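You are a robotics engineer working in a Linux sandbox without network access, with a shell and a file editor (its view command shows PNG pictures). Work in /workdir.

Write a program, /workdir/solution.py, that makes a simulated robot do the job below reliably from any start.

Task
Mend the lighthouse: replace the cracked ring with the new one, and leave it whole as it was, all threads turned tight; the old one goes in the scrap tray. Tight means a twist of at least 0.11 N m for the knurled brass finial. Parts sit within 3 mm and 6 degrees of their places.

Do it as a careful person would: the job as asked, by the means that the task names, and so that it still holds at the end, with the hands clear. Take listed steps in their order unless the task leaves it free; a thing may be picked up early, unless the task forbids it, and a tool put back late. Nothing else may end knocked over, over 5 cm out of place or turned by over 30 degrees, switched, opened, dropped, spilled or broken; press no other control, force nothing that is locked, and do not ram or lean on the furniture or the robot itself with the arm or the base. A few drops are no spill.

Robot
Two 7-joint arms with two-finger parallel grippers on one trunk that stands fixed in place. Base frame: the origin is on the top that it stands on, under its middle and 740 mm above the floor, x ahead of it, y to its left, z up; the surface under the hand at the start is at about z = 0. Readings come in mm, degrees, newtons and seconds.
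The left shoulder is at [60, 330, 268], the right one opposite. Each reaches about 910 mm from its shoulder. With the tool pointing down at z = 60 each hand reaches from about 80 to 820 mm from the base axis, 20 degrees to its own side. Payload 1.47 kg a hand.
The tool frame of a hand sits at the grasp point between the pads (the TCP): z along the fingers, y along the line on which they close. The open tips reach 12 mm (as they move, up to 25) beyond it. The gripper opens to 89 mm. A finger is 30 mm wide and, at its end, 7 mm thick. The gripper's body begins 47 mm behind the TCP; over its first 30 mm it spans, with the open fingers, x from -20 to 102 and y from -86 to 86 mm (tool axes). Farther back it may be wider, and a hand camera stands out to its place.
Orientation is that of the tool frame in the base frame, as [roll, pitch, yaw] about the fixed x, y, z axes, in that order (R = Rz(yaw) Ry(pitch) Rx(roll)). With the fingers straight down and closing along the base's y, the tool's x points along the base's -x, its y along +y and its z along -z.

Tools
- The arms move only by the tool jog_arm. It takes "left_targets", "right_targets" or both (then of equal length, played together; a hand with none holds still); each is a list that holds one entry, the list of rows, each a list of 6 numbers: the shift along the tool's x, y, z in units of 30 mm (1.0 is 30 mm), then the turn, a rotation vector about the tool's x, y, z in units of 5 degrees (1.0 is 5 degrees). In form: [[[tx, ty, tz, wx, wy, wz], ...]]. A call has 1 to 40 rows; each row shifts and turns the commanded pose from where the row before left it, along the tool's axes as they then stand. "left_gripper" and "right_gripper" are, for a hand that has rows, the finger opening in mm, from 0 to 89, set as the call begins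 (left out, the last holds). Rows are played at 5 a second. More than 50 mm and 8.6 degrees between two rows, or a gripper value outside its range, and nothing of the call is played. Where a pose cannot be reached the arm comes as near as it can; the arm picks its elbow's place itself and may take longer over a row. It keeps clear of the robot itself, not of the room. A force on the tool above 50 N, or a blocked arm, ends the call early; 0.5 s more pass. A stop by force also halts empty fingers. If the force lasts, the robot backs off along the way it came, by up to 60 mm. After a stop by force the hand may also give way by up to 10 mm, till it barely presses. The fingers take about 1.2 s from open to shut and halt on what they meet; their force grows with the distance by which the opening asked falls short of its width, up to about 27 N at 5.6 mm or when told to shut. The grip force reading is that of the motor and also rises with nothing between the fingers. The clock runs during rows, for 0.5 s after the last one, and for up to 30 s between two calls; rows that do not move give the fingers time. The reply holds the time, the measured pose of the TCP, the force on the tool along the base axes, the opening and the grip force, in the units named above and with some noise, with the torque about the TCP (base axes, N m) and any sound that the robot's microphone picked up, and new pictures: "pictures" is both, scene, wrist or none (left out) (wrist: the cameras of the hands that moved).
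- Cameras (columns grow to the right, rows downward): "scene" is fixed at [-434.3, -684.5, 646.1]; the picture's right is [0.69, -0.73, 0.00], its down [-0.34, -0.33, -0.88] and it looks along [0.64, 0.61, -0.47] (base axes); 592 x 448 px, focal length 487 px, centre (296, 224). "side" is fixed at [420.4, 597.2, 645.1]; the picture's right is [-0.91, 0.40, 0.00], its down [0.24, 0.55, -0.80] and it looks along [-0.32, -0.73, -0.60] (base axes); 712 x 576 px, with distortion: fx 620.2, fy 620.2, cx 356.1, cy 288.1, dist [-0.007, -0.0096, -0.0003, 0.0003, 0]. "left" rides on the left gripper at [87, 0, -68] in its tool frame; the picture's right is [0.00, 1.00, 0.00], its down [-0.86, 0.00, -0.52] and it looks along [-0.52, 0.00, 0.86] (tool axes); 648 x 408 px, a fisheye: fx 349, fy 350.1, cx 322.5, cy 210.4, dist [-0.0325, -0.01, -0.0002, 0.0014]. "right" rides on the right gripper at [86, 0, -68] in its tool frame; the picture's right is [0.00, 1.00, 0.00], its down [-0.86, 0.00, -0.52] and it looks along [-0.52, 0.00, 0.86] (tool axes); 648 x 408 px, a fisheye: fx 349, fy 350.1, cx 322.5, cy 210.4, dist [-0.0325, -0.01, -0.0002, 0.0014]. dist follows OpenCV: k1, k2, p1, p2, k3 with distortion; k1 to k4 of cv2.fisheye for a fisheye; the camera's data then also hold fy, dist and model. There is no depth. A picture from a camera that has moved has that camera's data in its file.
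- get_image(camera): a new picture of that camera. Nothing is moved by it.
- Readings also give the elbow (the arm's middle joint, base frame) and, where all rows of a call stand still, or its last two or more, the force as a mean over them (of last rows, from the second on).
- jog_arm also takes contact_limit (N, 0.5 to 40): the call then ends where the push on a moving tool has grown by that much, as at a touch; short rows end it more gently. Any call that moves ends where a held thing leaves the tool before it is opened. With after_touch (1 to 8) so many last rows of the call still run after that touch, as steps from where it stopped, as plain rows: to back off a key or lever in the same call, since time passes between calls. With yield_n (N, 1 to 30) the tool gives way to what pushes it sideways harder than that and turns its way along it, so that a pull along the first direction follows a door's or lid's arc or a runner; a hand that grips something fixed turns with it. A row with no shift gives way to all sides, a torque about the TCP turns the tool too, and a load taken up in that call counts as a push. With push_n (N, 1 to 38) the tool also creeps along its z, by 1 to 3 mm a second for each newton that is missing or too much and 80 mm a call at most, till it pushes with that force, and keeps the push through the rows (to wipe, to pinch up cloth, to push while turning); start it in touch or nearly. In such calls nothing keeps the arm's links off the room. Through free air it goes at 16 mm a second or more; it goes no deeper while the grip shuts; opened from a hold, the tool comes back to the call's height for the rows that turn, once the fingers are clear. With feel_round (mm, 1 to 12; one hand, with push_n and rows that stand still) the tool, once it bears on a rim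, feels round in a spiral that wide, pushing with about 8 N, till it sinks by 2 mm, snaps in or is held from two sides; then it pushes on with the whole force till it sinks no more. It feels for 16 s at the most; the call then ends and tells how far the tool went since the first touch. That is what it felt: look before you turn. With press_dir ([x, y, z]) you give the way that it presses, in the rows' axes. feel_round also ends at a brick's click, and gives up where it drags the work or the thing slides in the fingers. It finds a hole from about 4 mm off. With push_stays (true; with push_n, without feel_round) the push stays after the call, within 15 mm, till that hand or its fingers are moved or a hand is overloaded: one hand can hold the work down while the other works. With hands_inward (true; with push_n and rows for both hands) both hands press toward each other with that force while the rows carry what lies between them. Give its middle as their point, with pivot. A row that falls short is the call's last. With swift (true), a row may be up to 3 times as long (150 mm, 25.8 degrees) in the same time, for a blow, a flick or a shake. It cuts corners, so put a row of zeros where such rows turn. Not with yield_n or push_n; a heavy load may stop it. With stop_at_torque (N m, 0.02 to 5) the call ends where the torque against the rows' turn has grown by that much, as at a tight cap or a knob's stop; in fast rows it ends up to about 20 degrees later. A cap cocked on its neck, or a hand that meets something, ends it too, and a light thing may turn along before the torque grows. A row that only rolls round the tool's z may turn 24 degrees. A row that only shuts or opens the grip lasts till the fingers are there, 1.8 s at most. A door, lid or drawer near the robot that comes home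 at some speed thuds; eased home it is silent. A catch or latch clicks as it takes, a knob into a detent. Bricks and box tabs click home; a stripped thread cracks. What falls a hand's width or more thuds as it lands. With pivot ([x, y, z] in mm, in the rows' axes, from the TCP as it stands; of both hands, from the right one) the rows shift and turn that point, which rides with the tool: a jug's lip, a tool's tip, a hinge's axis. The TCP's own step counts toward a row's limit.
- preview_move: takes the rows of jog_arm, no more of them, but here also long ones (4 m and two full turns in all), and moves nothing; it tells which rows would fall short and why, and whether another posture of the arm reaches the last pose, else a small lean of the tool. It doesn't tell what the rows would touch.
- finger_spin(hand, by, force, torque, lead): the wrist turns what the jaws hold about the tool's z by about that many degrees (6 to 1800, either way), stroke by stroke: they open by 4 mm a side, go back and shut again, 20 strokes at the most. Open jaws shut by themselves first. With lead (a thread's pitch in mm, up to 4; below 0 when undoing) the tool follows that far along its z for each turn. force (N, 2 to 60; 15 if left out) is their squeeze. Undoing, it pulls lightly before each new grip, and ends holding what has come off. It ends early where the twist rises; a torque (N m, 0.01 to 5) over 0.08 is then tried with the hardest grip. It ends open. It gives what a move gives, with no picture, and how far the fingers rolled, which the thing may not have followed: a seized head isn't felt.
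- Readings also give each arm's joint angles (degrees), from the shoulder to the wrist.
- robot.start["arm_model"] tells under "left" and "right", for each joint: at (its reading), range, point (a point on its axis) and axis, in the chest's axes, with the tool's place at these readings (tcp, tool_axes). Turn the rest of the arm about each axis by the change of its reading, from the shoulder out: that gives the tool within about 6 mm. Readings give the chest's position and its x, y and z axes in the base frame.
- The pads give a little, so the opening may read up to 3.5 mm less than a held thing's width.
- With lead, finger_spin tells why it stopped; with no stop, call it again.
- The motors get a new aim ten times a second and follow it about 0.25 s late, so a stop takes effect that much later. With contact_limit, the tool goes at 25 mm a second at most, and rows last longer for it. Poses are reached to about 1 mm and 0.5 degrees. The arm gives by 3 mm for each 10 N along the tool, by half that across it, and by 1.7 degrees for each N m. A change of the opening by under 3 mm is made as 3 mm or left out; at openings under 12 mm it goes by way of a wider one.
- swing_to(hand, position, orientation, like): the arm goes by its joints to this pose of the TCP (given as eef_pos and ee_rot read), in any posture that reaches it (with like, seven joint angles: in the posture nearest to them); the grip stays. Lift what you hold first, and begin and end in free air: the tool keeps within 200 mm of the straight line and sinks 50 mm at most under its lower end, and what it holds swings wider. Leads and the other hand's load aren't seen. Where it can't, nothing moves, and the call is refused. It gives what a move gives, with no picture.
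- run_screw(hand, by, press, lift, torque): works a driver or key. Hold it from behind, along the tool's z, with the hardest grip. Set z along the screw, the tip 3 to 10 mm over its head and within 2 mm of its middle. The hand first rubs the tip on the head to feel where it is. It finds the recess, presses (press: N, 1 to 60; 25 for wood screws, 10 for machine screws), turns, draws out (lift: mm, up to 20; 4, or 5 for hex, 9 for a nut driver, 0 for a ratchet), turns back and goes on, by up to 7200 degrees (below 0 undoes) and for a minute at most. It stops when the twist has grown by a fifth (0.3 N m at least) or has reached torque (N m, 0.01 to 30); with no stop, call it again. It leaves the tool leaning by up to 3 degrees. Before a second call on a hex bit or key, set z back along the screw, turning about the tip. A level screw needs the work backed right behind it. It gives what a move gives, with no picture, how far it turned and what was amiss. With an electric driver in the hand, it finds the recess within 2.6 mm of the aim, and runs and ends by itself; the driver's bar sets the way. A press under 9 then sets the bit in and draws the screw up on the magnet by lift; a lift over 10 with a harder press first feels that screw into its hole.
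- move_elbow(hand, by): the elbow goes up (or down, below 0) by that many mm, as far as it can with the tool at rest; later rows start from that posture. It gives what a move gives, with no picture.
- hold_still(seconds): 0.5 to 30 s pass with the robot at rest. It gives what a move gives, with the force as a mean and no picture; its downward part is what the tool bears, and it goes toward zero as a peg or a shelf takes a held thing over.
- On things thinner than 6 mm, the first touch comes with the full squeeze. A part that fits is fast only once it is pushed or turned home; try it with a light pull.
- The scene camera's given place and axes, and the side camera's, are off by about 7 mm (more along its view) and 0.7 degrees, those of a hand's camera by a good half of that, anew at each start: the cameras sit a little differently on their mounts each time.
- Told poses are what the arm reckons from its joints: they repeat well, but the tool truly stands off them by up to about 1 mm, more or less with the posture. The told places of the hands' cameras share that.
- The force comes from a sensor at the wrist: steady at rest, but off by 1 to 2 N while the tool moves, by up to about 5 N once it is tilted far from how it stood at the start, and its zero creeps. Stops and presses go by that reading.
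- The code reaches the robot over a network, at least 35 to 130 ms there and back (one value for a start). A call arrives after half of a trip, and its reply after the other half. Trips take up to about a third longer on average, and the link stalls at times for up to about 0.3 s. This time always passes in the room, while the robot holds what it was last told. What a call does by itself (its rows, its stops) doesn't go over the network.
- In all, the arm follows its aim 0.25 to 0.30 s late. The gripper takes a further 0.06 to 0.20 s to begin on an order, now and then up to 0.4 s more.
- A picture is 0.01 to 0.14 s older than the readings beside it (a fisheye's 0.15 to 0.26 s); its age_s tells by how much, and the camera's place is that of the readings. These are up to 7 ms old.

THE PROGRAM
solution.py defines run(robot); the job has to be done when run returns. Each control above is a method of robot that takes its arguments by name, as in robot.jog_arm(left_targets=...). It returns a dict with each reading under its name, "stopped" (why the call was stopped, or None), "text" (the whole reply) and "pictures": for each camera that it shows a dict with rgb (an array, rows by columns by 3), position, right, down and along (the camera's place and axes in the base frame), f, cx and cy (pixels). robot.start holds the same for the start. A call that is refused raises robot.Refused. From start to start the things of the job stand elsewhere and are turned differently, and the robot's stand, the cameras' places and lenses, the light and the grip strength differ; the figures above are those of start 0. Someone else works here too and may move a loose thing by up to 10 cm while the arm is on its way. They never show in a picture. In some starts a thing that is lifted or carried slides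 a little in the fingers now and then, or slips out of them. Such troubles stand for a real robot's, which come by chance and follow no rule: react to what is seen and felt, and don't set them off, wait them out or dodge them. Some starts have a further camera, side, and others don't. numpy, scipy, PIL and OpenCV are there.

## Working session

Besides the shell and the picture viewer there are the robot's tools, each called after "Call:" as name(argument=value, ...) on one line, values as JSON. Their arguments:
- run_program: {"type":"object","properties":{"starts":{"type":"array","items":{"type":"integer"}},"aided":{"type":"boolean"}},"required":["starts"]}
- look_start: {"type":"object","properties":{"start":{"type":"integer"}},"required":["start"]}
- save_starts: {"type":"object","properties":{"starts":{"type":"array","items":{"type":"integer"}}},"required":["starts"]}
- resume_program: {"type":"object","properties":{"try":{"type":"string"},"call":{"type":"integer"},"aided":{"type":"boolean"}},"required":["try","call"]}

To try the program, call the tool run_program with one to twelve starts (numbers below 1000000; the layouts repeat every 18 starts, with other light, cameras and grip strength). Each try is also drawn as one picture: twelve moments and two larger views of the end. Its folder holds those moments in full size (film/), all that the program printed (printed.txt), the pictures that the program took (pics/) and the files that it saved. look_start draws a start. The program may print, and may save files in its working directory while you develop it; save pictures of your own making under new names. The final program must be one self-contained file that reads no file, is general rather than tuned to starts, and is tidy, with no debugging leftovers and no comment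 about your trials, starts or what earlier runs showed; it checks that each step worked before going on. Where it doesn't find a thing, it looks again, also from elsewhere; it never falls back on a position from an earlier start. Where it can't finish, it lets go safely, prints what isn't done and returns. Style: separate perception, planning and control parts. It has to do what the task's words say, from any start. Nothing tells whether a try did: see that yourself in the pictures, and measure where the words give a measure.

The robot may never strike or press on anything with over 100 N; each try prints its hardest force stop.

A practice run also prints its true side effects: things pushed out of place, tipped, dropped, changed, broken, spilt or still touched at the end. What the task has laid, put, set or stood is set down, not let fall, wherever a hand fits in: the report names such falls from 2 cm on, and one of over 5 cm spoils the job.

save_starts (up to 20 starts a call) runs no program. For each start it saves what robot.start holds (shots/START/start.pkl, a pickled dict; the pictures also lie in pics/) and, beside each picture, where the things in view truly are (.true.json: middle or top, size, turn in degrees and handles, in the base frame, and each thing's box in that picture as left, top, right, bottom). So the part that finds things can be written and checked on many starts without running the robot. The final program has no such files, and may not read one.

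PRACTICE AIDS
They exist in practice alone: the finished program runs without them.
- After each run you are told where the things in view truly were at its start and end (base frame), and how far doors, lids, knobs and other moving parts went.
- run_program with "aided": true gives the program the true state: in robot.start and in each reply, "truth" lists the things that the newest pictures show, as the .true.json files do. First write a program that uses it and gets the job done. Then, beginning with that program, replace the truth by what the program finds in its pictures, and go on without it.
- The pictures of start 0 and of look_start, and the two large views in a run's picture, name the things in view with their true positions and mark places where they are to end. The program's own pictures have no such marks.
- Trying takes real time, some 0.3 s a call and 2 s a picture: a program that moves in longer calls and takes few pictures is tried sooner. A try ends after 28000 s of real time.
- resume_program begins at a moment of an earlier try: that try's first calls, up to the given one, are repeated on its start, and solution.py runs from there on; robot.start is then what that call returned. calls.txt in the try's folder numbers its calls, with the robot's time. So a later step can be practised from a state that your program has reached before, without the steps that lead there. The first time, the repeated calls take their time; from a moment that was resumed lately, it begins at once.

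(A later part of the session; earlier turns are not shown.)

```bash
cd /workdir; cat > tools.py <<'E'
import pickle, json, glob, numpy as np, cv2
def load(s):
    return pickle.load(open(f'/workdir/shots/{s}/start.pkl','rb'))
def truth(s):
    T={}
    for f in glob.glob(f'/workdir/shots/{s}/pics/*.true.json'):
        for t in json.load(open(f))['things']:
            T[t['name']]=t
    return T
E
python3 -c "
from tools import *
for s in range(18):
    d=load(s); T=truth(s)
    print('---',s,list(d['pictures']),d['left_eef_pos'],d['left_ee_rot'],d['right_eef_pos'],d['right_ee_rot'],d['chest position'], d['arm_model']['left']['point'][0])
    print('   scene',d['pictures']['scene']['position'],d['pictures']['scene']['rgb'].shape,d['pictures']['scene']['f'], 'left',d['pictures']['left']['rgb'].shape,d['pictures']['left']['f'],d['pictures']['left'].get('model'))
    for n,t in T.items(): print('   ',n,t.get('centre',t.get('top')),t['size'],t['yaw'],t.get('foot_top_z'))
"
```

```text
--- 0 ['scene', 'right', 'left', 'side'] [315.6, -54.7, 381.8] [179.9, 0.0, 179.8] [358.4, -407.1, 317.3] [180.0, 0.1, -180.0] [-0.1, -0.1, 267.7] [60.0, 330.0, 0.0]
   scene [-434.3 -684.5  646.1] (448, 592, 3) 486.7 left (408, 648, 3) 349.0 fisheye
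    new ring [93.0, -13.0, 15.0] [55.0, 55.0, 30.0] -164.0 [0.0, 30.0]
    railed gallery [140.0, -150.0, 92.0] [58.0, 58.0, 20.0] -90.0 [82.0, 102.0]
    lighthouse lantern [140.0, -150.0, 103.0] [35.0, 35.0, 28.0] -90.0 [89.0, 117.0]
    lighthouse roof [140.0, -150.0, 127.0] [48.0, 48.0, 20.0] -90.0 [117.0, 137.0]
    knurled brass finial [140.0, -150.0, 148.0] [23.0, 23.0, 22.0] -90.0 [137.0, 159.0]
    cracked ring [140.0, -150.0, 67.0] [55.0, 55.0, 30.0] -90.0 [52.0, 82.0]
    mayak scrap [106.0, 160.0, 4.0] [124.0, 104.0] -55.0 None
    leaflet [464.0, -373.0, 133.0] [420.0, 193.0, 265.0] -101.0 [0.0, 265.0]
    lighthouse rock [140.0, -150.0, 73.0] [148.0, 148.0, 146.0] -90.0 [0.0, 146.0]
--- 1 ['scene', 'right', 'left', 'side'] [496.8, -6.5, 338.3] [-179.9, 0.0, -179.9] [408.3, -415.6, 376.5] [180.0, 0.0, -180.0] [0.1, 0.0, 268.1] [60.0, 330.0, 0.0]
   scene [  499.  -1081.7   873.3] (448, 592, 3) 615.4 left (408, 648, 3) 349.0 fisheye
    new ring [136.0, -13.0, 15.0] [55.0, 55.0, 30.0] -21.0 [0.0, 30.0]
    railed gallery [190.0, -100.0, 92.0] [58.0, 58.0, 20.0] -90.0 [82.0, 102.0]
    lighthouse lantern [190.0, -100.0, 103.0] [35.0, 35.0, 28.0] -90.0 [89.0, 117.0]
    lighthouse roof [190.0, -100.0, 127.0] [48.0, 48.0, 20.0] -90.0 [117.0, 137.0]
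    knurled brass finial [190.0, -100.0, 148.0] [23.0, 23.0, 22.0] -90.0 [137.0, 159.0]
    cracked ring [190.0, -100.0, 67.0] [55.0, 55.0, 30.0] -90.0 [52.0, 82.0]
    mayak scrap [98.0, 125.0, 4.0] [124.0, 104.0] 166.0 None
    leaflet [508.0, -251.0, 133.0] [420.0, 193.0, 265.0] -99.0 [0.0, 265.0]
    glue bottle [595.0, 300.0, 60.0] [42.0, 40.0, 120.0] -90.0 [0.0, 120.0]
--- 2 ['scene', 'right', 'left', 'side'] [462.0, 466.5, 343.6] [-180.0, 0.0, -180.0] [462.7, 18.7, 339.8] [-180.0, 0.0, 179.9] [0.1, -0.0, 267.9] [60.0, 330.0, 0.0]
   scene [976.8 639.4 698.3] (448, 592, 3) 479.9 left (408, 648, 3) 349.0 fisheye
    new ring [103.0, 112.0, 15.0] [55.0, 55.0, 30.0] 68.0 [0.0, 30.0]
    railed gallery [219.0, 134.0, 92.0] [58.0, 58.0, 20.0] 45.0 [82.0, 102.0]
    lighthouse lantern [219.0, 134.0, 103.0] [35.0, 35.0, 28.0] 45.0 [89.0, 117.0]
    lighthouse roof [219.0, 134.0, 127.0] [48.0, 48.0, 20.0] 45.0 [117.0, 137.0]
    knurled brass finial [219.0, 134.0, 148.0] [23.0, 23.0, 22.0] 45.0 [137.0, 159.0]
    cracked ring [219.0, 134.0, 67.0] [55.0, 55.0, 30.0] 45.0 [52.0, 82.0]
    mayak scrap [107.0, -166.0, 4.0] [124.0, 104.0] 65.0 None
    leaflet [378.0, 495.0, 133.0] [420.0, 193.0, 265.0] 50.0 [0.0, 265.0]
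    lighthouse rock [219.0, 134.0, 73.0] [148.0, 148.0, 146.0] 45.0 [0.0, 146.0]
--- 3 ['scene', 'right', 'left', 'side'] [359.3, 155.4, 328.1] [180.0, 0.0, 180.0] [354.0, -166.9, 342.6] [-180.0, -0.1, 179.9] [-0.0, -0.0, 268.0] [60.0, 330.0, 0.0]
   scene [ 200.2 -688.7  671.3] (448, 592, 3) 527.3 left (408, 648, 3) 349.0 fisheye
    new ring [198.0, 76.0, 15.0] [55.0, 55.0, 30.0] -116.0 [0.0, 30.0]
    railed gallery [240.0, -50.0, 92.0] [58.0, 58.0, 20.0] -90.0 [82.0, 102.0]
    lighthouse lantern [240.0, -50.0, 103.0] [35.0, 35.0, 28.0] -90.0 [89.0, 117.0]
    lighthouse roof [240.0, -50.0, 127.0] [48.0, 48.0, 20.0] -90.0 [117.0, 137.0]
    knurled brass finial [240.0, -50.0, 148.0] [23.0, 23.0, 22.0] -90.0 [137.0, 159.0]
    cracked ring [240.0, -50.0, 67.0] [55.0, 55.0, 30.0] -90.0 [52.0, 82.0]
    mayak scrap [194.0, 274.0, 4.0] [124.0, 104.0] -105.0 None
    leaflet [468.0, -180.0, 133.0] [420.0, 193.0, 265.0] -99.0 [0.0, 265.0]
    lighthouse rock [240.0, -50.0, 73.0] [148.0, 148.0, 146.0] -90.0 [0.0, 146.0]
    scrap tray [194.0, 274.0, 13.0] [130.0, 110.0, 25.0] -105.0 [0.0, 25.0]
    glue bottle [645.0, 350.0, 60.0] [42.0, 40.0, 120.0] -90.0 [0.0, 120.0]
--- 4 ['scene', 'right', 'left', 'side'] [366.2, 138.6, 327.7] [-180.0, 0.0, -180.0] [351.8, -172.2, 359.9] [180.0, 0.0, -180.0] [0.1, 0.1, 267.8] [60.0, 330.0, 0.0]
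   scene [-647.6  444.6  990.8] (448, 592, 3) 615.4 left (408, 648, 3) 349.0 fisheye
    new ring [293.0, 54.0, 15.0] [55.0, 55.0, 30.0] -179.0 [0.0, 30.0]
    railed gallery [240.0, -50.0, 92.0] [58.0, 58.0, 20.0] -90.0 [82.0, 102.0]
    lighthouse lantern [240.0, -50.0, 103.0] [35.0, 35.0, 28.0] -90.0 [89.0, 117.0]
    lighthouse roof [240.0, -50.0, 127.0] [48.0, 48.0, 20.0] -90.0 [117.0, 137.0]
    knurled brass finial [240.0, -50.0, 148.0] [23.0, 23.0, 22.0] -90.0 [137.0, 159.0]
    cracked ring [240.0, -50.0, 67.0] [55.0, 55.0, 30.0] -90.0 [52.0, 82.0]
    mayak scrap [154.0, 159.0, 4.0] [124.0, 104.0] -113.0 None
    leaflet [508.0, -346.0, 133.0] [420.0, 193.0, 265.0] -77.0 [0.0, 265.0]
    lighthouse rock [240.0, -50.0, 73.0] [148.0, 148.0, 146.0] -90.0 [0.0, 146.0]
    scrap tray [154.0, 159.0, 13.0] [130.0, 110.0, 25.0] -113.0 [0.0, 25.0]
--- 5 ['scene', 'right', 'left', 'side'] [382.9, 82.7, 393.2] [180.0, 0.0, 180.0] [353.6, -298.8, 320.3] [-179.9, 0.0, 180.0] [0.1, -0.0, 268.0] [60.0, 330.0, 0.0]
   scene [-506.8  551.2 1100.8] (448, 592, 3) 615.4 left (408, 648, 3) 349.0 fisheye
    new ring [246.0, 26.0, 15.0] [55.0, 55.0, 30.0] 131.0 [0.0, 30.0]
    railed gallery [190.0, -100.0, 92.0] [58.0, 58.0, 20.0] -90.0 [82.0, 102.0]
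    lighthouse lantern [190.0, -100.0, 103.0] [35.0, 35.0, 28.0] -90.0 [89.0, 117.0]
    lighthouse roof [190.0, -100.0, 127.0] [48.0, 48.0, 20.0] -90.0 [117.0, 137.0]
    knurled brass finial [190.0, -100.0, 148.0] [23.0, 23.0, 22.0] -90.0 [137.0, 159.0]
    cracked ring [190.0, -100.0, 67.0] [55.0, 55.0, 30.0] -90.0 [52.0, 82.0]
    mayak scrap [206.0, 245.0, 4.0] [124.0, 104.0] -118.0 None
    leaflet [467.0, -394.0, 133.0] [420.0, 193.0, 265.0] -90.0 [0.0, 265.0]
    lighthouse rock [190.0, -100.0, 73.0] [148.0, 148.0, 146.0] -90.0 [0.0, 146.0]
--- 6 ['scene', 'right', 'left', 'side'] [386.3, 472.2, 325.5] [-180.0, 0.0, -180.0] [318.0, 41.6, 414.6] [179.9, 0.1, 179.9] [0.0, -0.2, 267.9] [60.0, 330.0, 0.0]
   scene [ 117.1 -975.3  622.8] (448, 592, 3) 615.4 left (408, 648, 3) 349.0 fisheye
    new ring [270.0, 378.0, 15.0] [55.0, 55.0, 30.0] 126.0 [0.0, 30.0]
    railed gallery [240.0, 250.0, 92.0] [58.0, 58.0, 20.0] -90.0 [82.0, 102.0]
    lighthouse lantern [240.0, 250.0, 103.0] [35.0, 35.0, 28.0] -90.0 [89.0, 117.0]
    lighthouse roof [240.0, 250.0, 127.0] [48.0, 48.0, 20.0] -90.0 [117.0, 137.0]
    knurled brass finial [240.0, 250.0, 148.0] [23.0, 23.0, 22.0] -90.0 [137.0, 159.0]
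    cracked ring [240.0, 250.0, 67.0] [55.0, 55.0, 30.0] -90.0 [52.0, 82.0]
    mayak scrap [210.0, 540.0, 4.0] [124.0, 104.0] -85.0 None
    leaflet [467.0, -3.0, 133.0] [420.0, 193.0, 265.0] -78.0 [0.0, 265.0]
    scrap tray [210.0, 540.0, 13.0] [130.0, 110.0, 25.0] -85.0 [0.0, 25.0]
    lighthouse rock [240.0, 250.0, 73.0] [148.0, 148.0, 146.0] -90.0 [0.0, 146.0]
    glue bottle [645.0, 650.0, 60.0] [42.0, 40.0, 120.0] -90.0 [0.0, 120.0]
--- 7 ['scene', 'right', 'left', 'side'] [365.4, 140.2, 409.0] [-180.0, 0.0, 180.0] [350.5, -175.1, 326.1] [180.0, 0.0, 179.9] [0.0, 0.1, 267.9] [60.0, 330.0, 0.0]
   scene [-293.3  419.3  810.5] (448, 592, 3) 553.0 left (408, 648, 3) 349.0 fisheye
    new ring [232.0, 6.0, 15.0] [55.0, 55.0, 30.0] -165.0 [0.0, 30.0]
    railed gallery [140.0, -50.0, 92.0] [58.0, 58.0, 20.0] -90.0 [82.0, 102.0]
    lighthouse lantern [140.0, -50.0, 103.0] [35.0, 35.0, 28.0] -90.0 [89.0, 117.0]
    lighthouse roof [140.0, -50.0, 127.0] [48.0, 48.0, 20.0] -90.0 [117.0, 137.0]
    knurled brass finial [140.0, -50.0, 148.0] [23.0, 23.0, 22.0] -90.0 [137.0, 159.0]
    cracked ring [140.0, -50.0, 67.0] [55.0, 55.0, 30.0] -90.0 [52.0, 82.0]
    mayak scrap [101.0, 191.0, 4.0] [124.0, 104.0] -96.0 None
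    leaflet [461.0, -195.0, 133.0] [420.0, 193.0, 265.0] -94.0 [0.0, 265.0]
    lighthouse rock [140.0, -50.0, 73.0] [148.0, 148.0, 146.0] -90.0 [0.0, 146.0]
--- 8 ['scene', 'right', 'left', 'side'] [371.0, 427.9, 381.4] [-180.0, 0.0, -179.9] [463.0, 6.8, 333.0] [180.0, 0.0, 180.0] [-0.2, 0.1, 268.0] [60.0, 330.0, 0.0]
   scene [ 79.9 952.4 640.5] (448, 592, 3) 496.9 left (408, 648, 3) 349.0 fisheye
    new ring [184.0, 237.0, 15.0] [55.0, 55.0, 30.0] -43.0 [0.0, 30.0]
    railed gallery [240.0, 150.0, 92.0] [58.0, 58.0, 20.0] -90.0 [82.0, 102.0]
    lighthouse lantern [240.0, 150.0, 103.0] [35.0, 35.0, 28.0] -90.0 [89.0, 117.0]
    lighthouse roof [240.0, 150.0, 127.0] [48.0, 48.0, 20.0] -90.0 [117.0, 137.0]
    knurled brass finial [240.0, 150.0, 148.0] [23.0, 23.0, 22.0] -90.0 [137.0, 159.0]
    cracked ring [240.0, 150.0, 67.0] [55.0, 55.0, 30.0] -90.0 [52.0, 82.0]
    mayak scrap [175.0, 476.0, 4.0] [124.0, 104.0] -85.0 None
    leaflet [534.0, -88.0, 133.0] [420.0, 193.0, 265.0] -98.0 [0.0, 265.0]
    lighthouse rock [240.0, 150.0, 73.0] [148.0, 148.0, 146.0] -90.0 [0.0, 146.0]
    scrap tray [175.0, 476.0, 13.0] [130.0, 110.0, 25.0] -85.0 [0.0, 25.0]
--- 9 ['scene', 'right', 'left', 'side'] [390.4, 33.5, 324.5] [-180.0, 0.0, 180.0] [392.8, -245.2, 315.4] [-179.9, 0.0, 179.9] [-0.1, 0.0, 267.9] [60.0, 330.0, 0.0]
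   scene [ 403.4 -874.9  686.4] (448, 592, 3) 457.8 left (408, 648, 3) 349.0 fisheye
    new ring [124.0, 21.0, 15.0] [55.0, 55.0, 30.0] 125.0 [0.0, 30.0]
    railed gallery [190.0, -100.0, 92.0] [58.0, 58.0, 20.0] -90.0 [82.0, 102.0]
    lighthouse lantern [190.0, -100.0, 103.0] [35.0, 35.0, 28.0] -90.0 [89.0, 117.0]
    lighthouse roof [190.0, -100.0, 127.0] [48.0, 48.0, 20.0] -90.0 [117.0, 137.0]
    knurled brass finial [190.0, -100.0, 148.0] [23.0, 23.0, 22.0] -90.0 [137.0, 159.0]
    cracked ring [190.0, -100.0, 67.0] [55.0, 55.0, 30.0] -90.0 [52.0, 82.0]
    mayak scrap [250.0, 236.0, 4.0] [124.0, 104.0] -119.0 None
    leaflet [456.0, -409.0, 133.0] [420.0, 193.0, 265.0] -104.0 [0.0, 265.0]
    lighthouse rock [190.0, -100.0, 73.0] [148.0, 148.0, 146.0] -90.0 [0.0, 146.0]
    scrap tray [250.0, 236.0, 13.0] [130.0, 110.0, 25.0] -119.0 [0.0, 25.0]
    glue bottle [595.0, 300.0, 60.0] [42.0, 40.0, 120.0] -90.0 [0.0, 120.0]
--- 10 ['scene', 'right', 'left', 'side'] [356.5, 390.1, 361.0] [-180.0, 0.0, -180.0] [390.0, 42.4, 353.8] [-180.0, 0.1, 179.9] [0.2, -0.0, 268.0] [60.0, 330.0, 0.0]
   scene [1078.4  759.8  693.9] (448, 592, 3) 550.9 left (408, 648, 3) 349.0 fisheye
    new ring [244.0, 142.0, 15.0] [55.0, 55.0, 30.0] 5.0 [0.0, 30.0]
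    railed gallery [290.0, 276.0, 92.0] [58.0, 58.0, 20.0] 45.0 [82.0, 102.0]
    lighthouse lantern [290.0, 276.0, 103.0] [35.0, 35.0, 28.0] 45.0 [89.0, 117.0]
    lighthouse roof [290.0, 276.0, 127.0] [48.0, 48.0, 20.0] 45.0 [117.0, 137.0]
    knurled brass finial [290.0, 276.0, 148.0] [23.0, 23.0, 22.0] 45.0 [137.0, 159.0]
    cracked ring [290.0, 276.0, 67.0] [55.0, 55.0, 30.0] 45.0 [52.0, 82.0]
    mayak scrap [70.0, 156.0, 4.0] [124.0, 104.0] 27.0 None
    lighthouse rock [290.0, 276.0, 73.0] [148.0, 148.0, 146.0] 45.0 [0.0, 146.0]
    leaflet [381.0, 675.0, 133.0] [420.0, 193.0, 265.0] 60.0 [0.0, 265.0]
--- 11 ['scene', 'right', 'left', 'side'] [374.6, 114.4, 414.6] [180.0, 0.1, -180.0] [349.5, -176.6, 343.9] [-180.0, 0.0, 179.9] [0.1, -0.0, 268.0] [60.0, 330.0, 0.0]
   scene [445.9 534.9 671.8] (448, 592, 3) 569.7 left (408, 648, 3) 349.0 fisheye
    new ring [267.0, 54.0, 15.0] [55.0, 55.0, 30.0] 136.0 [0.0, 30.0]
    railed gallery [240.0, -50.0, 92.0] [58.0, 58.0, 20.0] -90.0 [82.0, 102.0]
    lighthouse lantern [240.0, -50.0, 103.0] [35.0, 35.0, 28.0] -90.0 [89.0, 117.0]
    lighthouse roof [240.0, -50.0, 127.0] [48.0, 48.0, 20.0] -90.0 [117.0, 137.0]
    knurled brass finial [240.0, -50.0, 148.0] [23.0, 23.0, 22.0] -90.0 [137.0, 159.0]
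    cracked ring [240.0, -50.0, 67.0] [55.0, 55.0, 30.0] -90.0 [52.0, 82.0]
    mayak scrap [134.0, 123.0, 4.0] [124.0, 104.0] -108.0 None
    leaflet [471.0, -277.0, 133.0] [420.0, 193.0, 265.0] -99.0 [0.0, 265.0]
    lighthouse rock [240.0, -50.0, 73.0] [148.0, 148.0, 146.0] -90.0 [0.0, 146.0]
--- 12 ['scene', 'right', 'left', 'side'] [387.8, 52.2, 327.8] [180.0, 0.1, 179.9] [338.6, -197.1, 371.2] [180.0, 0.0, -180.0] [0.1, 0.1, 268.0] [60.0, 330.0, 0.0]
   scene [ 159.6 -779.6  784.7] (448, 592, 3) 615.4 left (408, 648, 3) 349.0 fisheye
    new ring [142.0, 13.0, 15.0] [55.0, 55.0, 30.0] -152.0 [0.0, 30.0]
    railed gallery [190.0, -100.0, 92.0] [58.0, 58.0, 20.0] -90.0 [82.0, 102.0]
    lighthouse lantern [190.0, -100.0, 103.0] [35.0, 35.0, 28.0] -90.0 [89.0, 117.0]
    lighthouse roof [190.0, -100.0, 127.0] [48.0, 48.0, 20.0] -90.0 [117.0, 137.0]
    knurled brass finial [190.0, -100.0, 148.0] [23.0, 23.0, 22.0] -90.0 [137.0, 159.0]
    cracked ring [190.0, -100.0, 67.0] [55.0, 55.0, 30.0] -90.0 [52.0, 82.0]
    mayak scrap [288.0, 227.0, 4.0] [124.0, 104.0] -96.0 None
    leaflet [513.0, -259.0, 133.0] [420.0, 193.0, 265.0] -79.0 [0.0, 265.0]
    scrap tray [288.0, 227.0, 13.0] [130.0, 110.0, 25.0] -96.0 [0.0, 25.0]
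    lighthouse rock [190.0, -100.0, 73.0] [148.0, 148.0, 146.0] -90.0 [0.0, 146.0]
    glue bottle [595.0, 300.0, 60.0] [42.0, 40.0, 120.0] -90.0 [0.0, 120.0]
--- 13 ['scene', 'right', 'left', 'side'] [352.8, 170.6, 398.4] [180.0, 0.0, -179.9] [353.7, -167.9, 409.6] [-180.0, 0.1, -180.0] [0.1, 0.0, 268.1] [60.0, 330.0, 0.0]
   scene [-119.9  465.1  820.9] (448, 592, 3) 544.3 left (408, 648, 3) 349.0 fisheye
    new ring [106.0, 68.0, 15.0] [55.0, 55.0, 30.0] -168.0 [0.0, 30.0]
    railed gallery [190.0, -50.0, 92.0] [58.0, 58.0, 20.0] -90.0 [82.0, 102.0]
    lighthouse lantern [190.0, -50.0, 103.0] [35.0, 35.0, 28.0] -90.0 [89.0, 117.0]
    lighthouse roof [190.0, -50.0, 127.0] [48.0, 48.0, 20.0] -90.0 [117.0, 137.0]
    knurled brass finial [190.0, -50.0, 148.0] [23.0, 23.0, 22.0] -90.0 [137.0, 159.0]
    cracked ring [190.0, -50.0, 67.0] [55.0, 55.0, 30.0] -90.0 [52.0, 82.0]
    mayak scrap [266.0, 168.0, 4.0] [124.0, 104.0] -59.0 None
    leaflet [491.0, -230.0, 133.0] [420.0, 193.0, 265.0] -108.0 [0.0, 265.0]
    scrap tray [266.0, 168.0, 13.0] [130.0, 110.0, 25.0] -59.0 [0.0, 25.0]
    lighthouse rock [190.0, -50.0, 73.0] [148.0, 148.0, 146.0] -90.0 [0.0, 146.0]
--- 14 ['scene', 'right', 'left', 'side'] [388.4, 47.9, 321.3] [180.0, 0.0, -180.0] [347.8, -305.2, 370.0] [-180.0, 0.0, 180.0] [0.1, -0.2, 268.0] [60.0, 330.0, 0.0]
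   scene [-349.6 -510.3  800.7] (448, 592, 3) 601.3 left (408, 648, 3) 349.0 fisheye
    new ring [126.0, 61.0, 15.0] [55.0, 55.0, 30.0] -158.0 [0.0, 30.0]
    railed gallery [190.0, -100.0, 92.0] [58.0, 58.0, 20.0] -90.0 [82.0, 102.0]
    lighthouse lantern [190.0, -100.0, 103.0] [35.0, 35.0, 28.0] -90.0 [89.0, 117.0]
    lighthouse roof [190.0, -100.0, 127.0] [48.0, 48.0, 20.0] -90.0 [117.0, 137.0]
    knurled brass finial [190.0, -100.0, 148.0] [23.0, 23.0, 22.0] -90.0 [137.0, 159.0]
    cracked ring [190.0, -100.0, 67.0] [55.0, 55.0, 30.0] -90.0 [52.0, 82.0]
    mayak scrap [317.0, 170.0, 4.0] [124.0, 104.0] -53.0 None
    leaflet [490.0, -311.0, 133.0] [420.0, 193.0, 265.0] -108.0 [0.0, 265.0]
    scrap tray [317.0, 170.0, 13.0] [130.0, 110.0, 25.0] -53.0 [0.0, 25.0]
    lighthouse rock [190.0, -100.0, 73.0] [148.0, 148.0, 146.0] -90.0 [0.0, 146.0]
    glue bottle [595.0, 300.0, 60.0] [42.0, 40.0, 120.0] -90.0 [0.0, 120.0]
--- 15 ['scene', 'right', 'left', 'side'] [461.5, 31.0, 385.6] [-180.0, -0.1, -180.0] [349.6, -302.9, 385.5] [179.9, 0.1, -179.9] [0.0, -0.0, 267.9] [60.0, 330.0, 0.0]
   scene [-195.3  360.4  834.4] (448, 592, 3) 508.0 left (408, 648, 3) 349.0 fisheye
    new ring [140.0, 67.0, 15.0] [55.0, 55.0, 30.0] -4.0 [0.0, 30.0]
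    railed gallery [190.0, -100.0, 92.0] [58.0, 58.0, 20.0] -90.0 [82.0, 102.0]
    lighthouse lantern [190.0, -100.0, 103.0] [35.0, 35.0, 28.0] -90.0 [89.0, 117.0]
    lighthouse roof [190.0, -100.0, 127.0] [48.0, 48.0, 20.0] -90.0 [117.0, 137.0]
    knurled brass finial [190.0, -100.0, 148.0] [23.0, 23.0, 22.0] -90.0 [137.0, 159.0]
    cracked ring [190.0, -100.0, 67.0] [55.0, 55.0, 30.0] -90.0 [52.0, 82.0]
    mayak scrap [309.0, 123.0, 4.0] [124.0, 104.0] -57.0 None
    leaflet [524.0, -293.0, 133.0] [420.0, 193.0, 265.0] -94.0 [0.0, 265.0]
    scrap tray [309.0, 123.0, 13.0] [130.0, 110.0, 25.0] -57.0 [0.0, 25.0]
--- 16 ['scene', 'right', 'left', 'side'] [353.8, 168.0, 322.8] [-180.0, 0.0, -180.0] [357.1, -159.7, 387.1] [180.0, 0.0, -180.0] [0.1, 0.1, 268.0] [60.0, 330.0, 0.0]
   scene [ 531.9 -976.1  984.8] (448, 592, 3) 615.4 left (408, 648, 3) 349.0 fisheye
    new ring [285.0, 103.0, 15.0] [55.0, 55.0, 30.0] -78.0 [0.0, 30.0]
    railed gallery [240.0, -50.0, 92.0] [58.0, 58.0, 20.0] -90.0 [82.0, 102.0]
    lighthouse lantern [240.0, -50.0, 103.0] [35.0, 35.0, 28.0] -90.0 [89.0, 117.0]
    lighthouse roof [240.0, -50.0, 127.0] [48.0, 48.0, 20.0] -90.0 [117.0, 137.0]
    knurled brass finial [240.0, -50.0, 148.0] [23.0, 23.0, 22.0] -90.0 [137.0, 159.0]
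    cracked ring [240.0, -50.0, 67.0] [55.0, 55.0, 30.0] -90.0 [52.0, 82.0]
    mayak scrap [142.0, 134.0, 4.0] [124.0, 104.0] -81.0 None
    leaflet [528.0, -284.0, 133.0] [420.0, 193.0, 265.0] -95.0 [0.0, 265.0]
    scrap tray [142.0, 134.0, 13.0] [130.0, 110.0, 25.0] -81.0 [0.0, 25.0]
    lighthouse rock [240.0, -50.0, 73.0] [148.0, 148.0, 146.0] -90.0 [0.0, 146.0]
    glue bottle [645.0, 350.0, 60.0] [42.0, 40.0, 120.0] -90.0 [0.0, 120.0]
--- 17 ['scene', 'right', 'left', 'side'] [365.6, 141.5, 351.4] [-179.9, 0.0, -179.8] [370.5, -127.0, 335.1] [-180.0, 0.0, 179.9] [0.1, -0.0, 267.9] [60.0, 330.0, 0.0]
   scene [-297.4 -399.7  802.9] (448, 592, 3) 615.4 left (408, 648, 3) 349.0 fisheye
    new ring [244.0, 77.0, 15.0] [55.0, 55.0, 30.0] -56.0 [0.0, 30.0]
    railed gallery [240.0, -50.0, 92.0] [58.0, 58.0, 20.0] -90.0 [82.0, 102.0]
    lighthouse lantern [240.0, -50.0, 103.0] [35.0, 35.0, 28.0] -90.0 [89.0, 117.0]
    lighthouse roof [240.0, -50.0, 127.0] [48.0, 48.0, 20.0] -90.0 [117.0, 137.0]
    knurled brass finial [240.0, -50.0, 148.0] [23.0, 23.0, 22.0] -90.0 [137.0, 159.0]
    cracked ring [240.0, -50.0, 67.0] [55.0, 55.0, 30.0] -90.0 [52.0, 82.0]
    mayak scrap [220.0, 241.0, 4.0] [124.0, 104.0] -97.0 None
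    leaflet [462.0, -241.0, 133.0] [420.0, 193.0, 265.0] -100.0 [0.0, 265.0]
    lighthouse rock [240.0, -50.0, 73.0] [148.0, 148.0, 146.0] -90.0 [0.0, 146.0]
    scrap tray [220.0, 241.0, 13.0] [130.0, 110.0, 25.0] -97.0 [0.0, 25.0]
```

```bash
cd /workdir; mkdir -p v; python3 -c "
from tools import *
for cam in ['scene','side','left','right']:
  for h in range(2):
    ims=[]
    for s in range(9*h,9*h+9):
        d=load(s)
        if cam in d['pictures']:
            im=cv2.resize(d['pictures'][cam]['rgb'][:,:,::-1],(640,460))
        else: im=np.zeros((460,640,3),np.uint8)
        im=im.copy();cv2.putText(im,str(s),(5,25),0,1,(0,255,0),2)
        ims.append(im)
    cv2.imwrite(f'v/{cam}{h}.png',np.vstack([np.hstack(ims[i*3:i*3+3]) for i in range(3)]))
"
```

```text
(no output)
```

View /workdir/v/scene0.png

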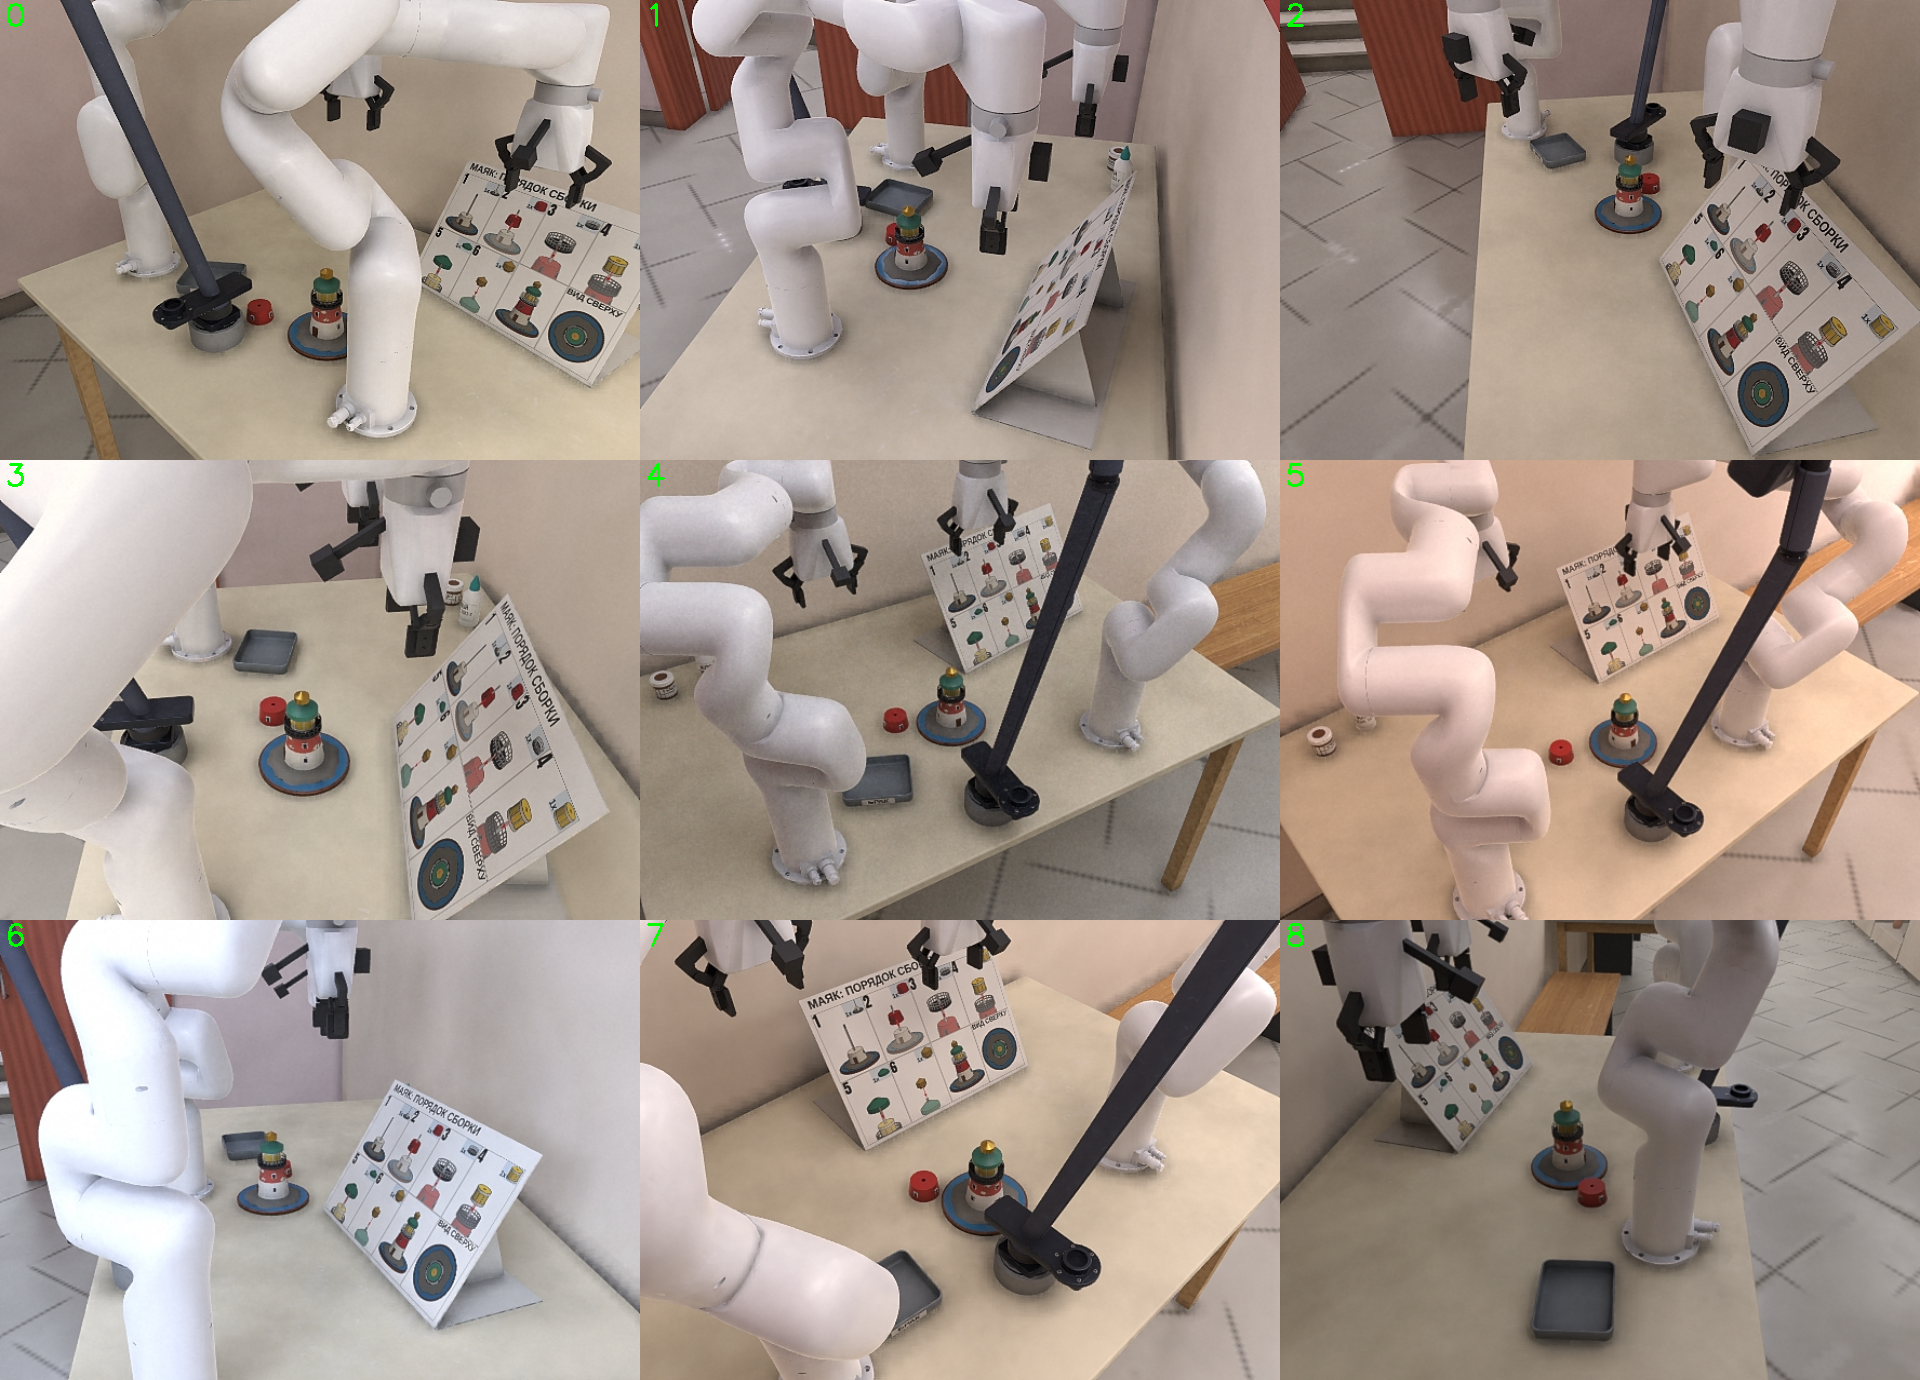

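View /workdir/v/side0.png

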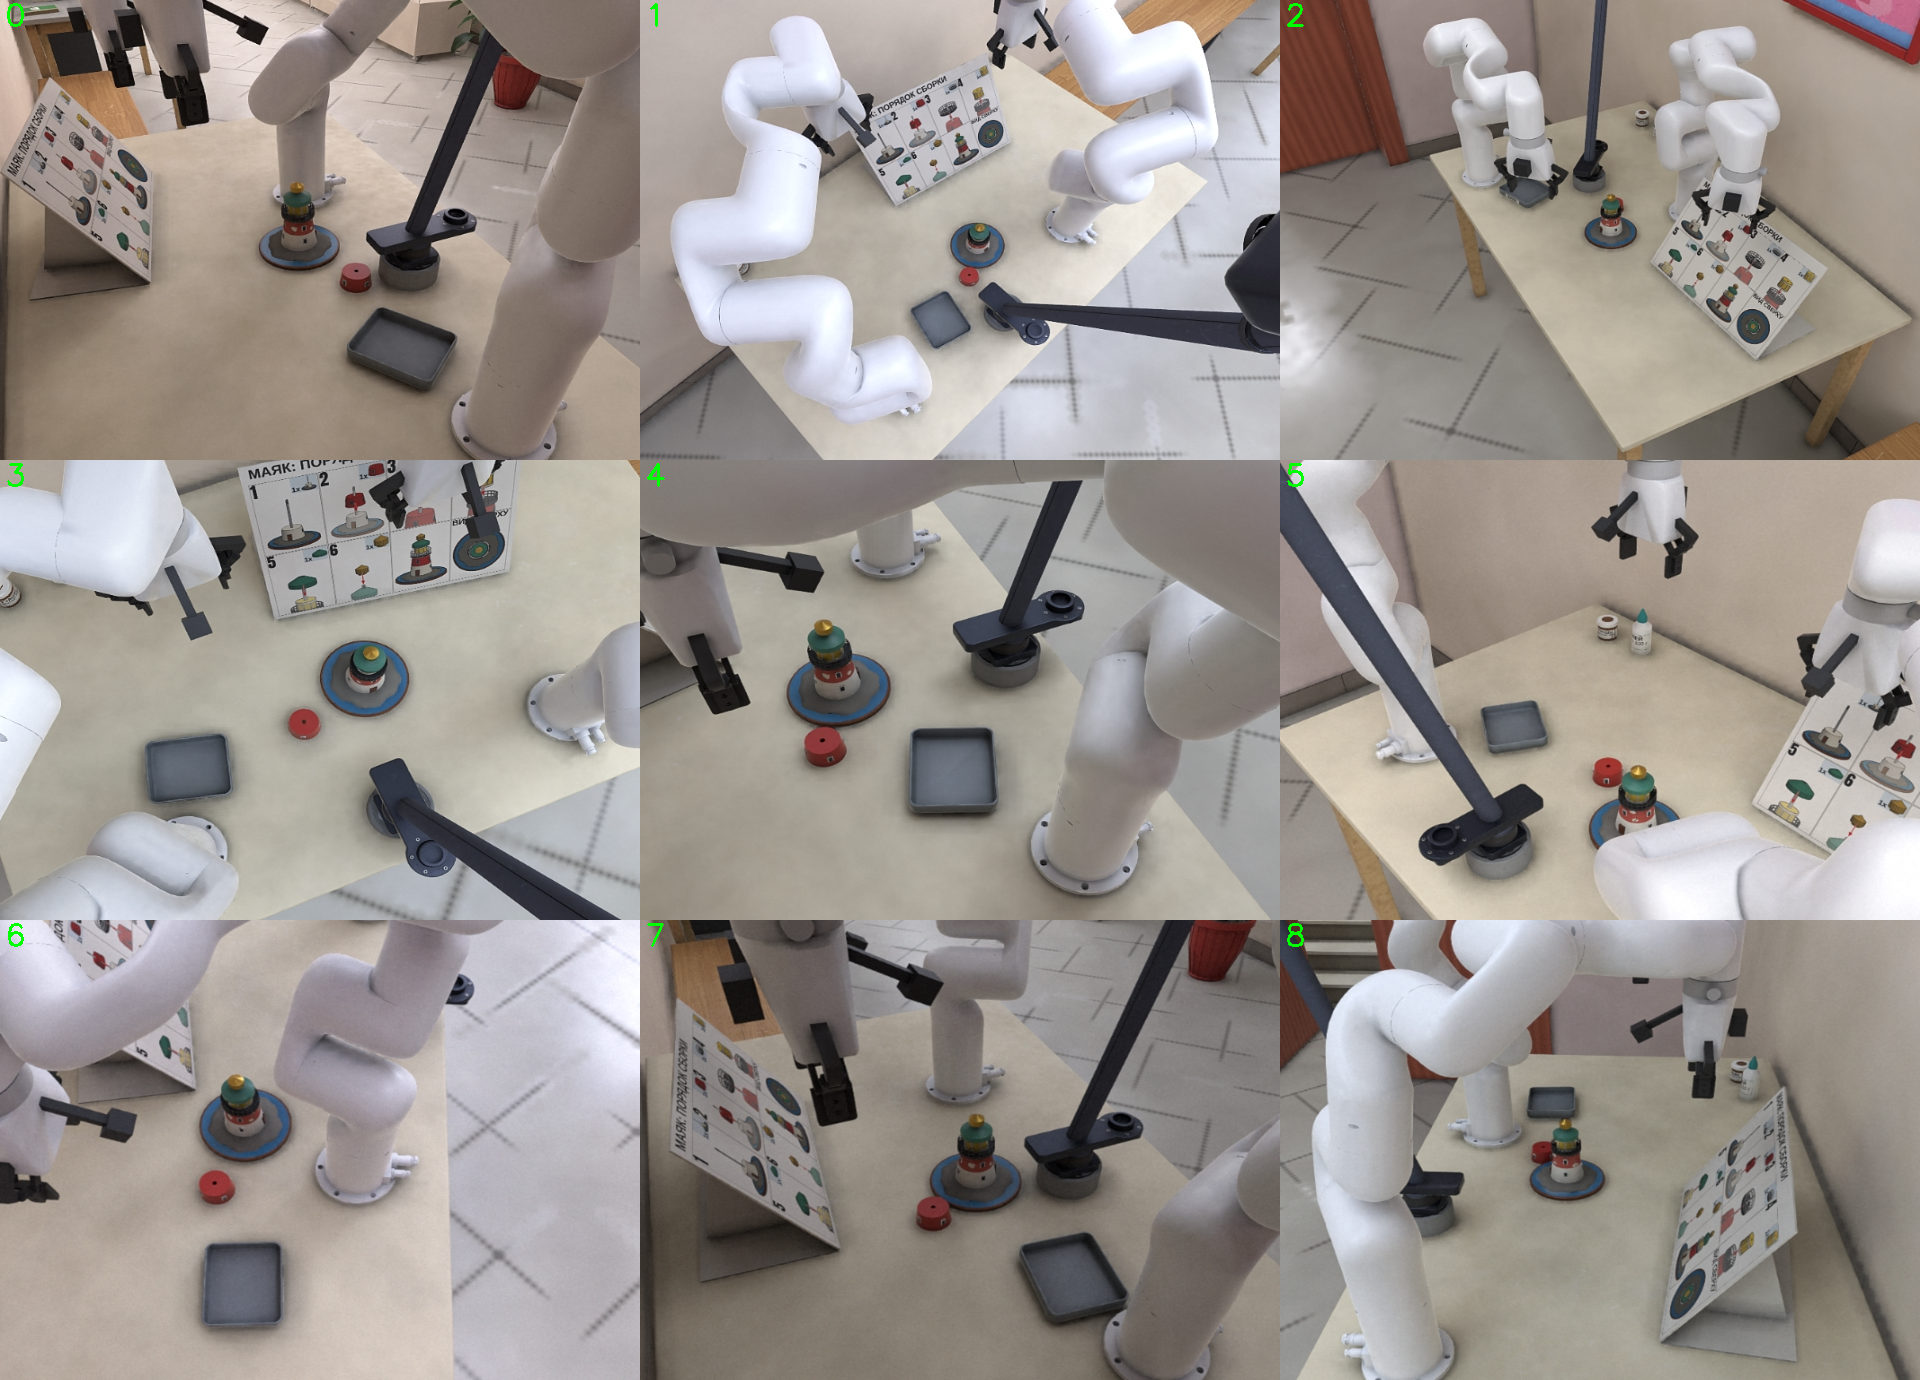

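```bash
cd /workdir; python3 -c "
from tools import *
d=load(0)
im=d['pictures']['right']['rgb'][:,:,::-1]
im=cv2.rotate(im,cv2.ROTATE_180)
cv2.imwrite('v/a.png',cv2.resize(im[0:340,60:580],None,fx=3,fy=3,interpolation=cv2.INTER_CUBIC))
ims=[]
for s in [0,3,4,5,7,8,11,13]:
    d=load(s)
    for cam in ['side']:
        T={t['name']:t for t in json.load(open(f'shots/{s}/pics/000_{cam}.true.json'))['things']}
        b=T['cracked ring']['box']; cx=(b[0]+b[2])//2; cy=(b[1]+b[3])//2
        im=cv2.copyMakeBorder(d['pictures'][cam]['rgb'][:,:,::-1],100,100,100,100,0)
        ims.append(cv2.resize(im[cy+100-80:cy+100+80,cx+100-60:cx+100+60],None,fx=4,fy=4,interpolation=cv2.INTER_CUBIC))
cv2.imwrite('v/b.png',np.vstack([np.hstack(ims[:4]),np.hstack(ims[4:])]))
"
```

```text
(no output)
```

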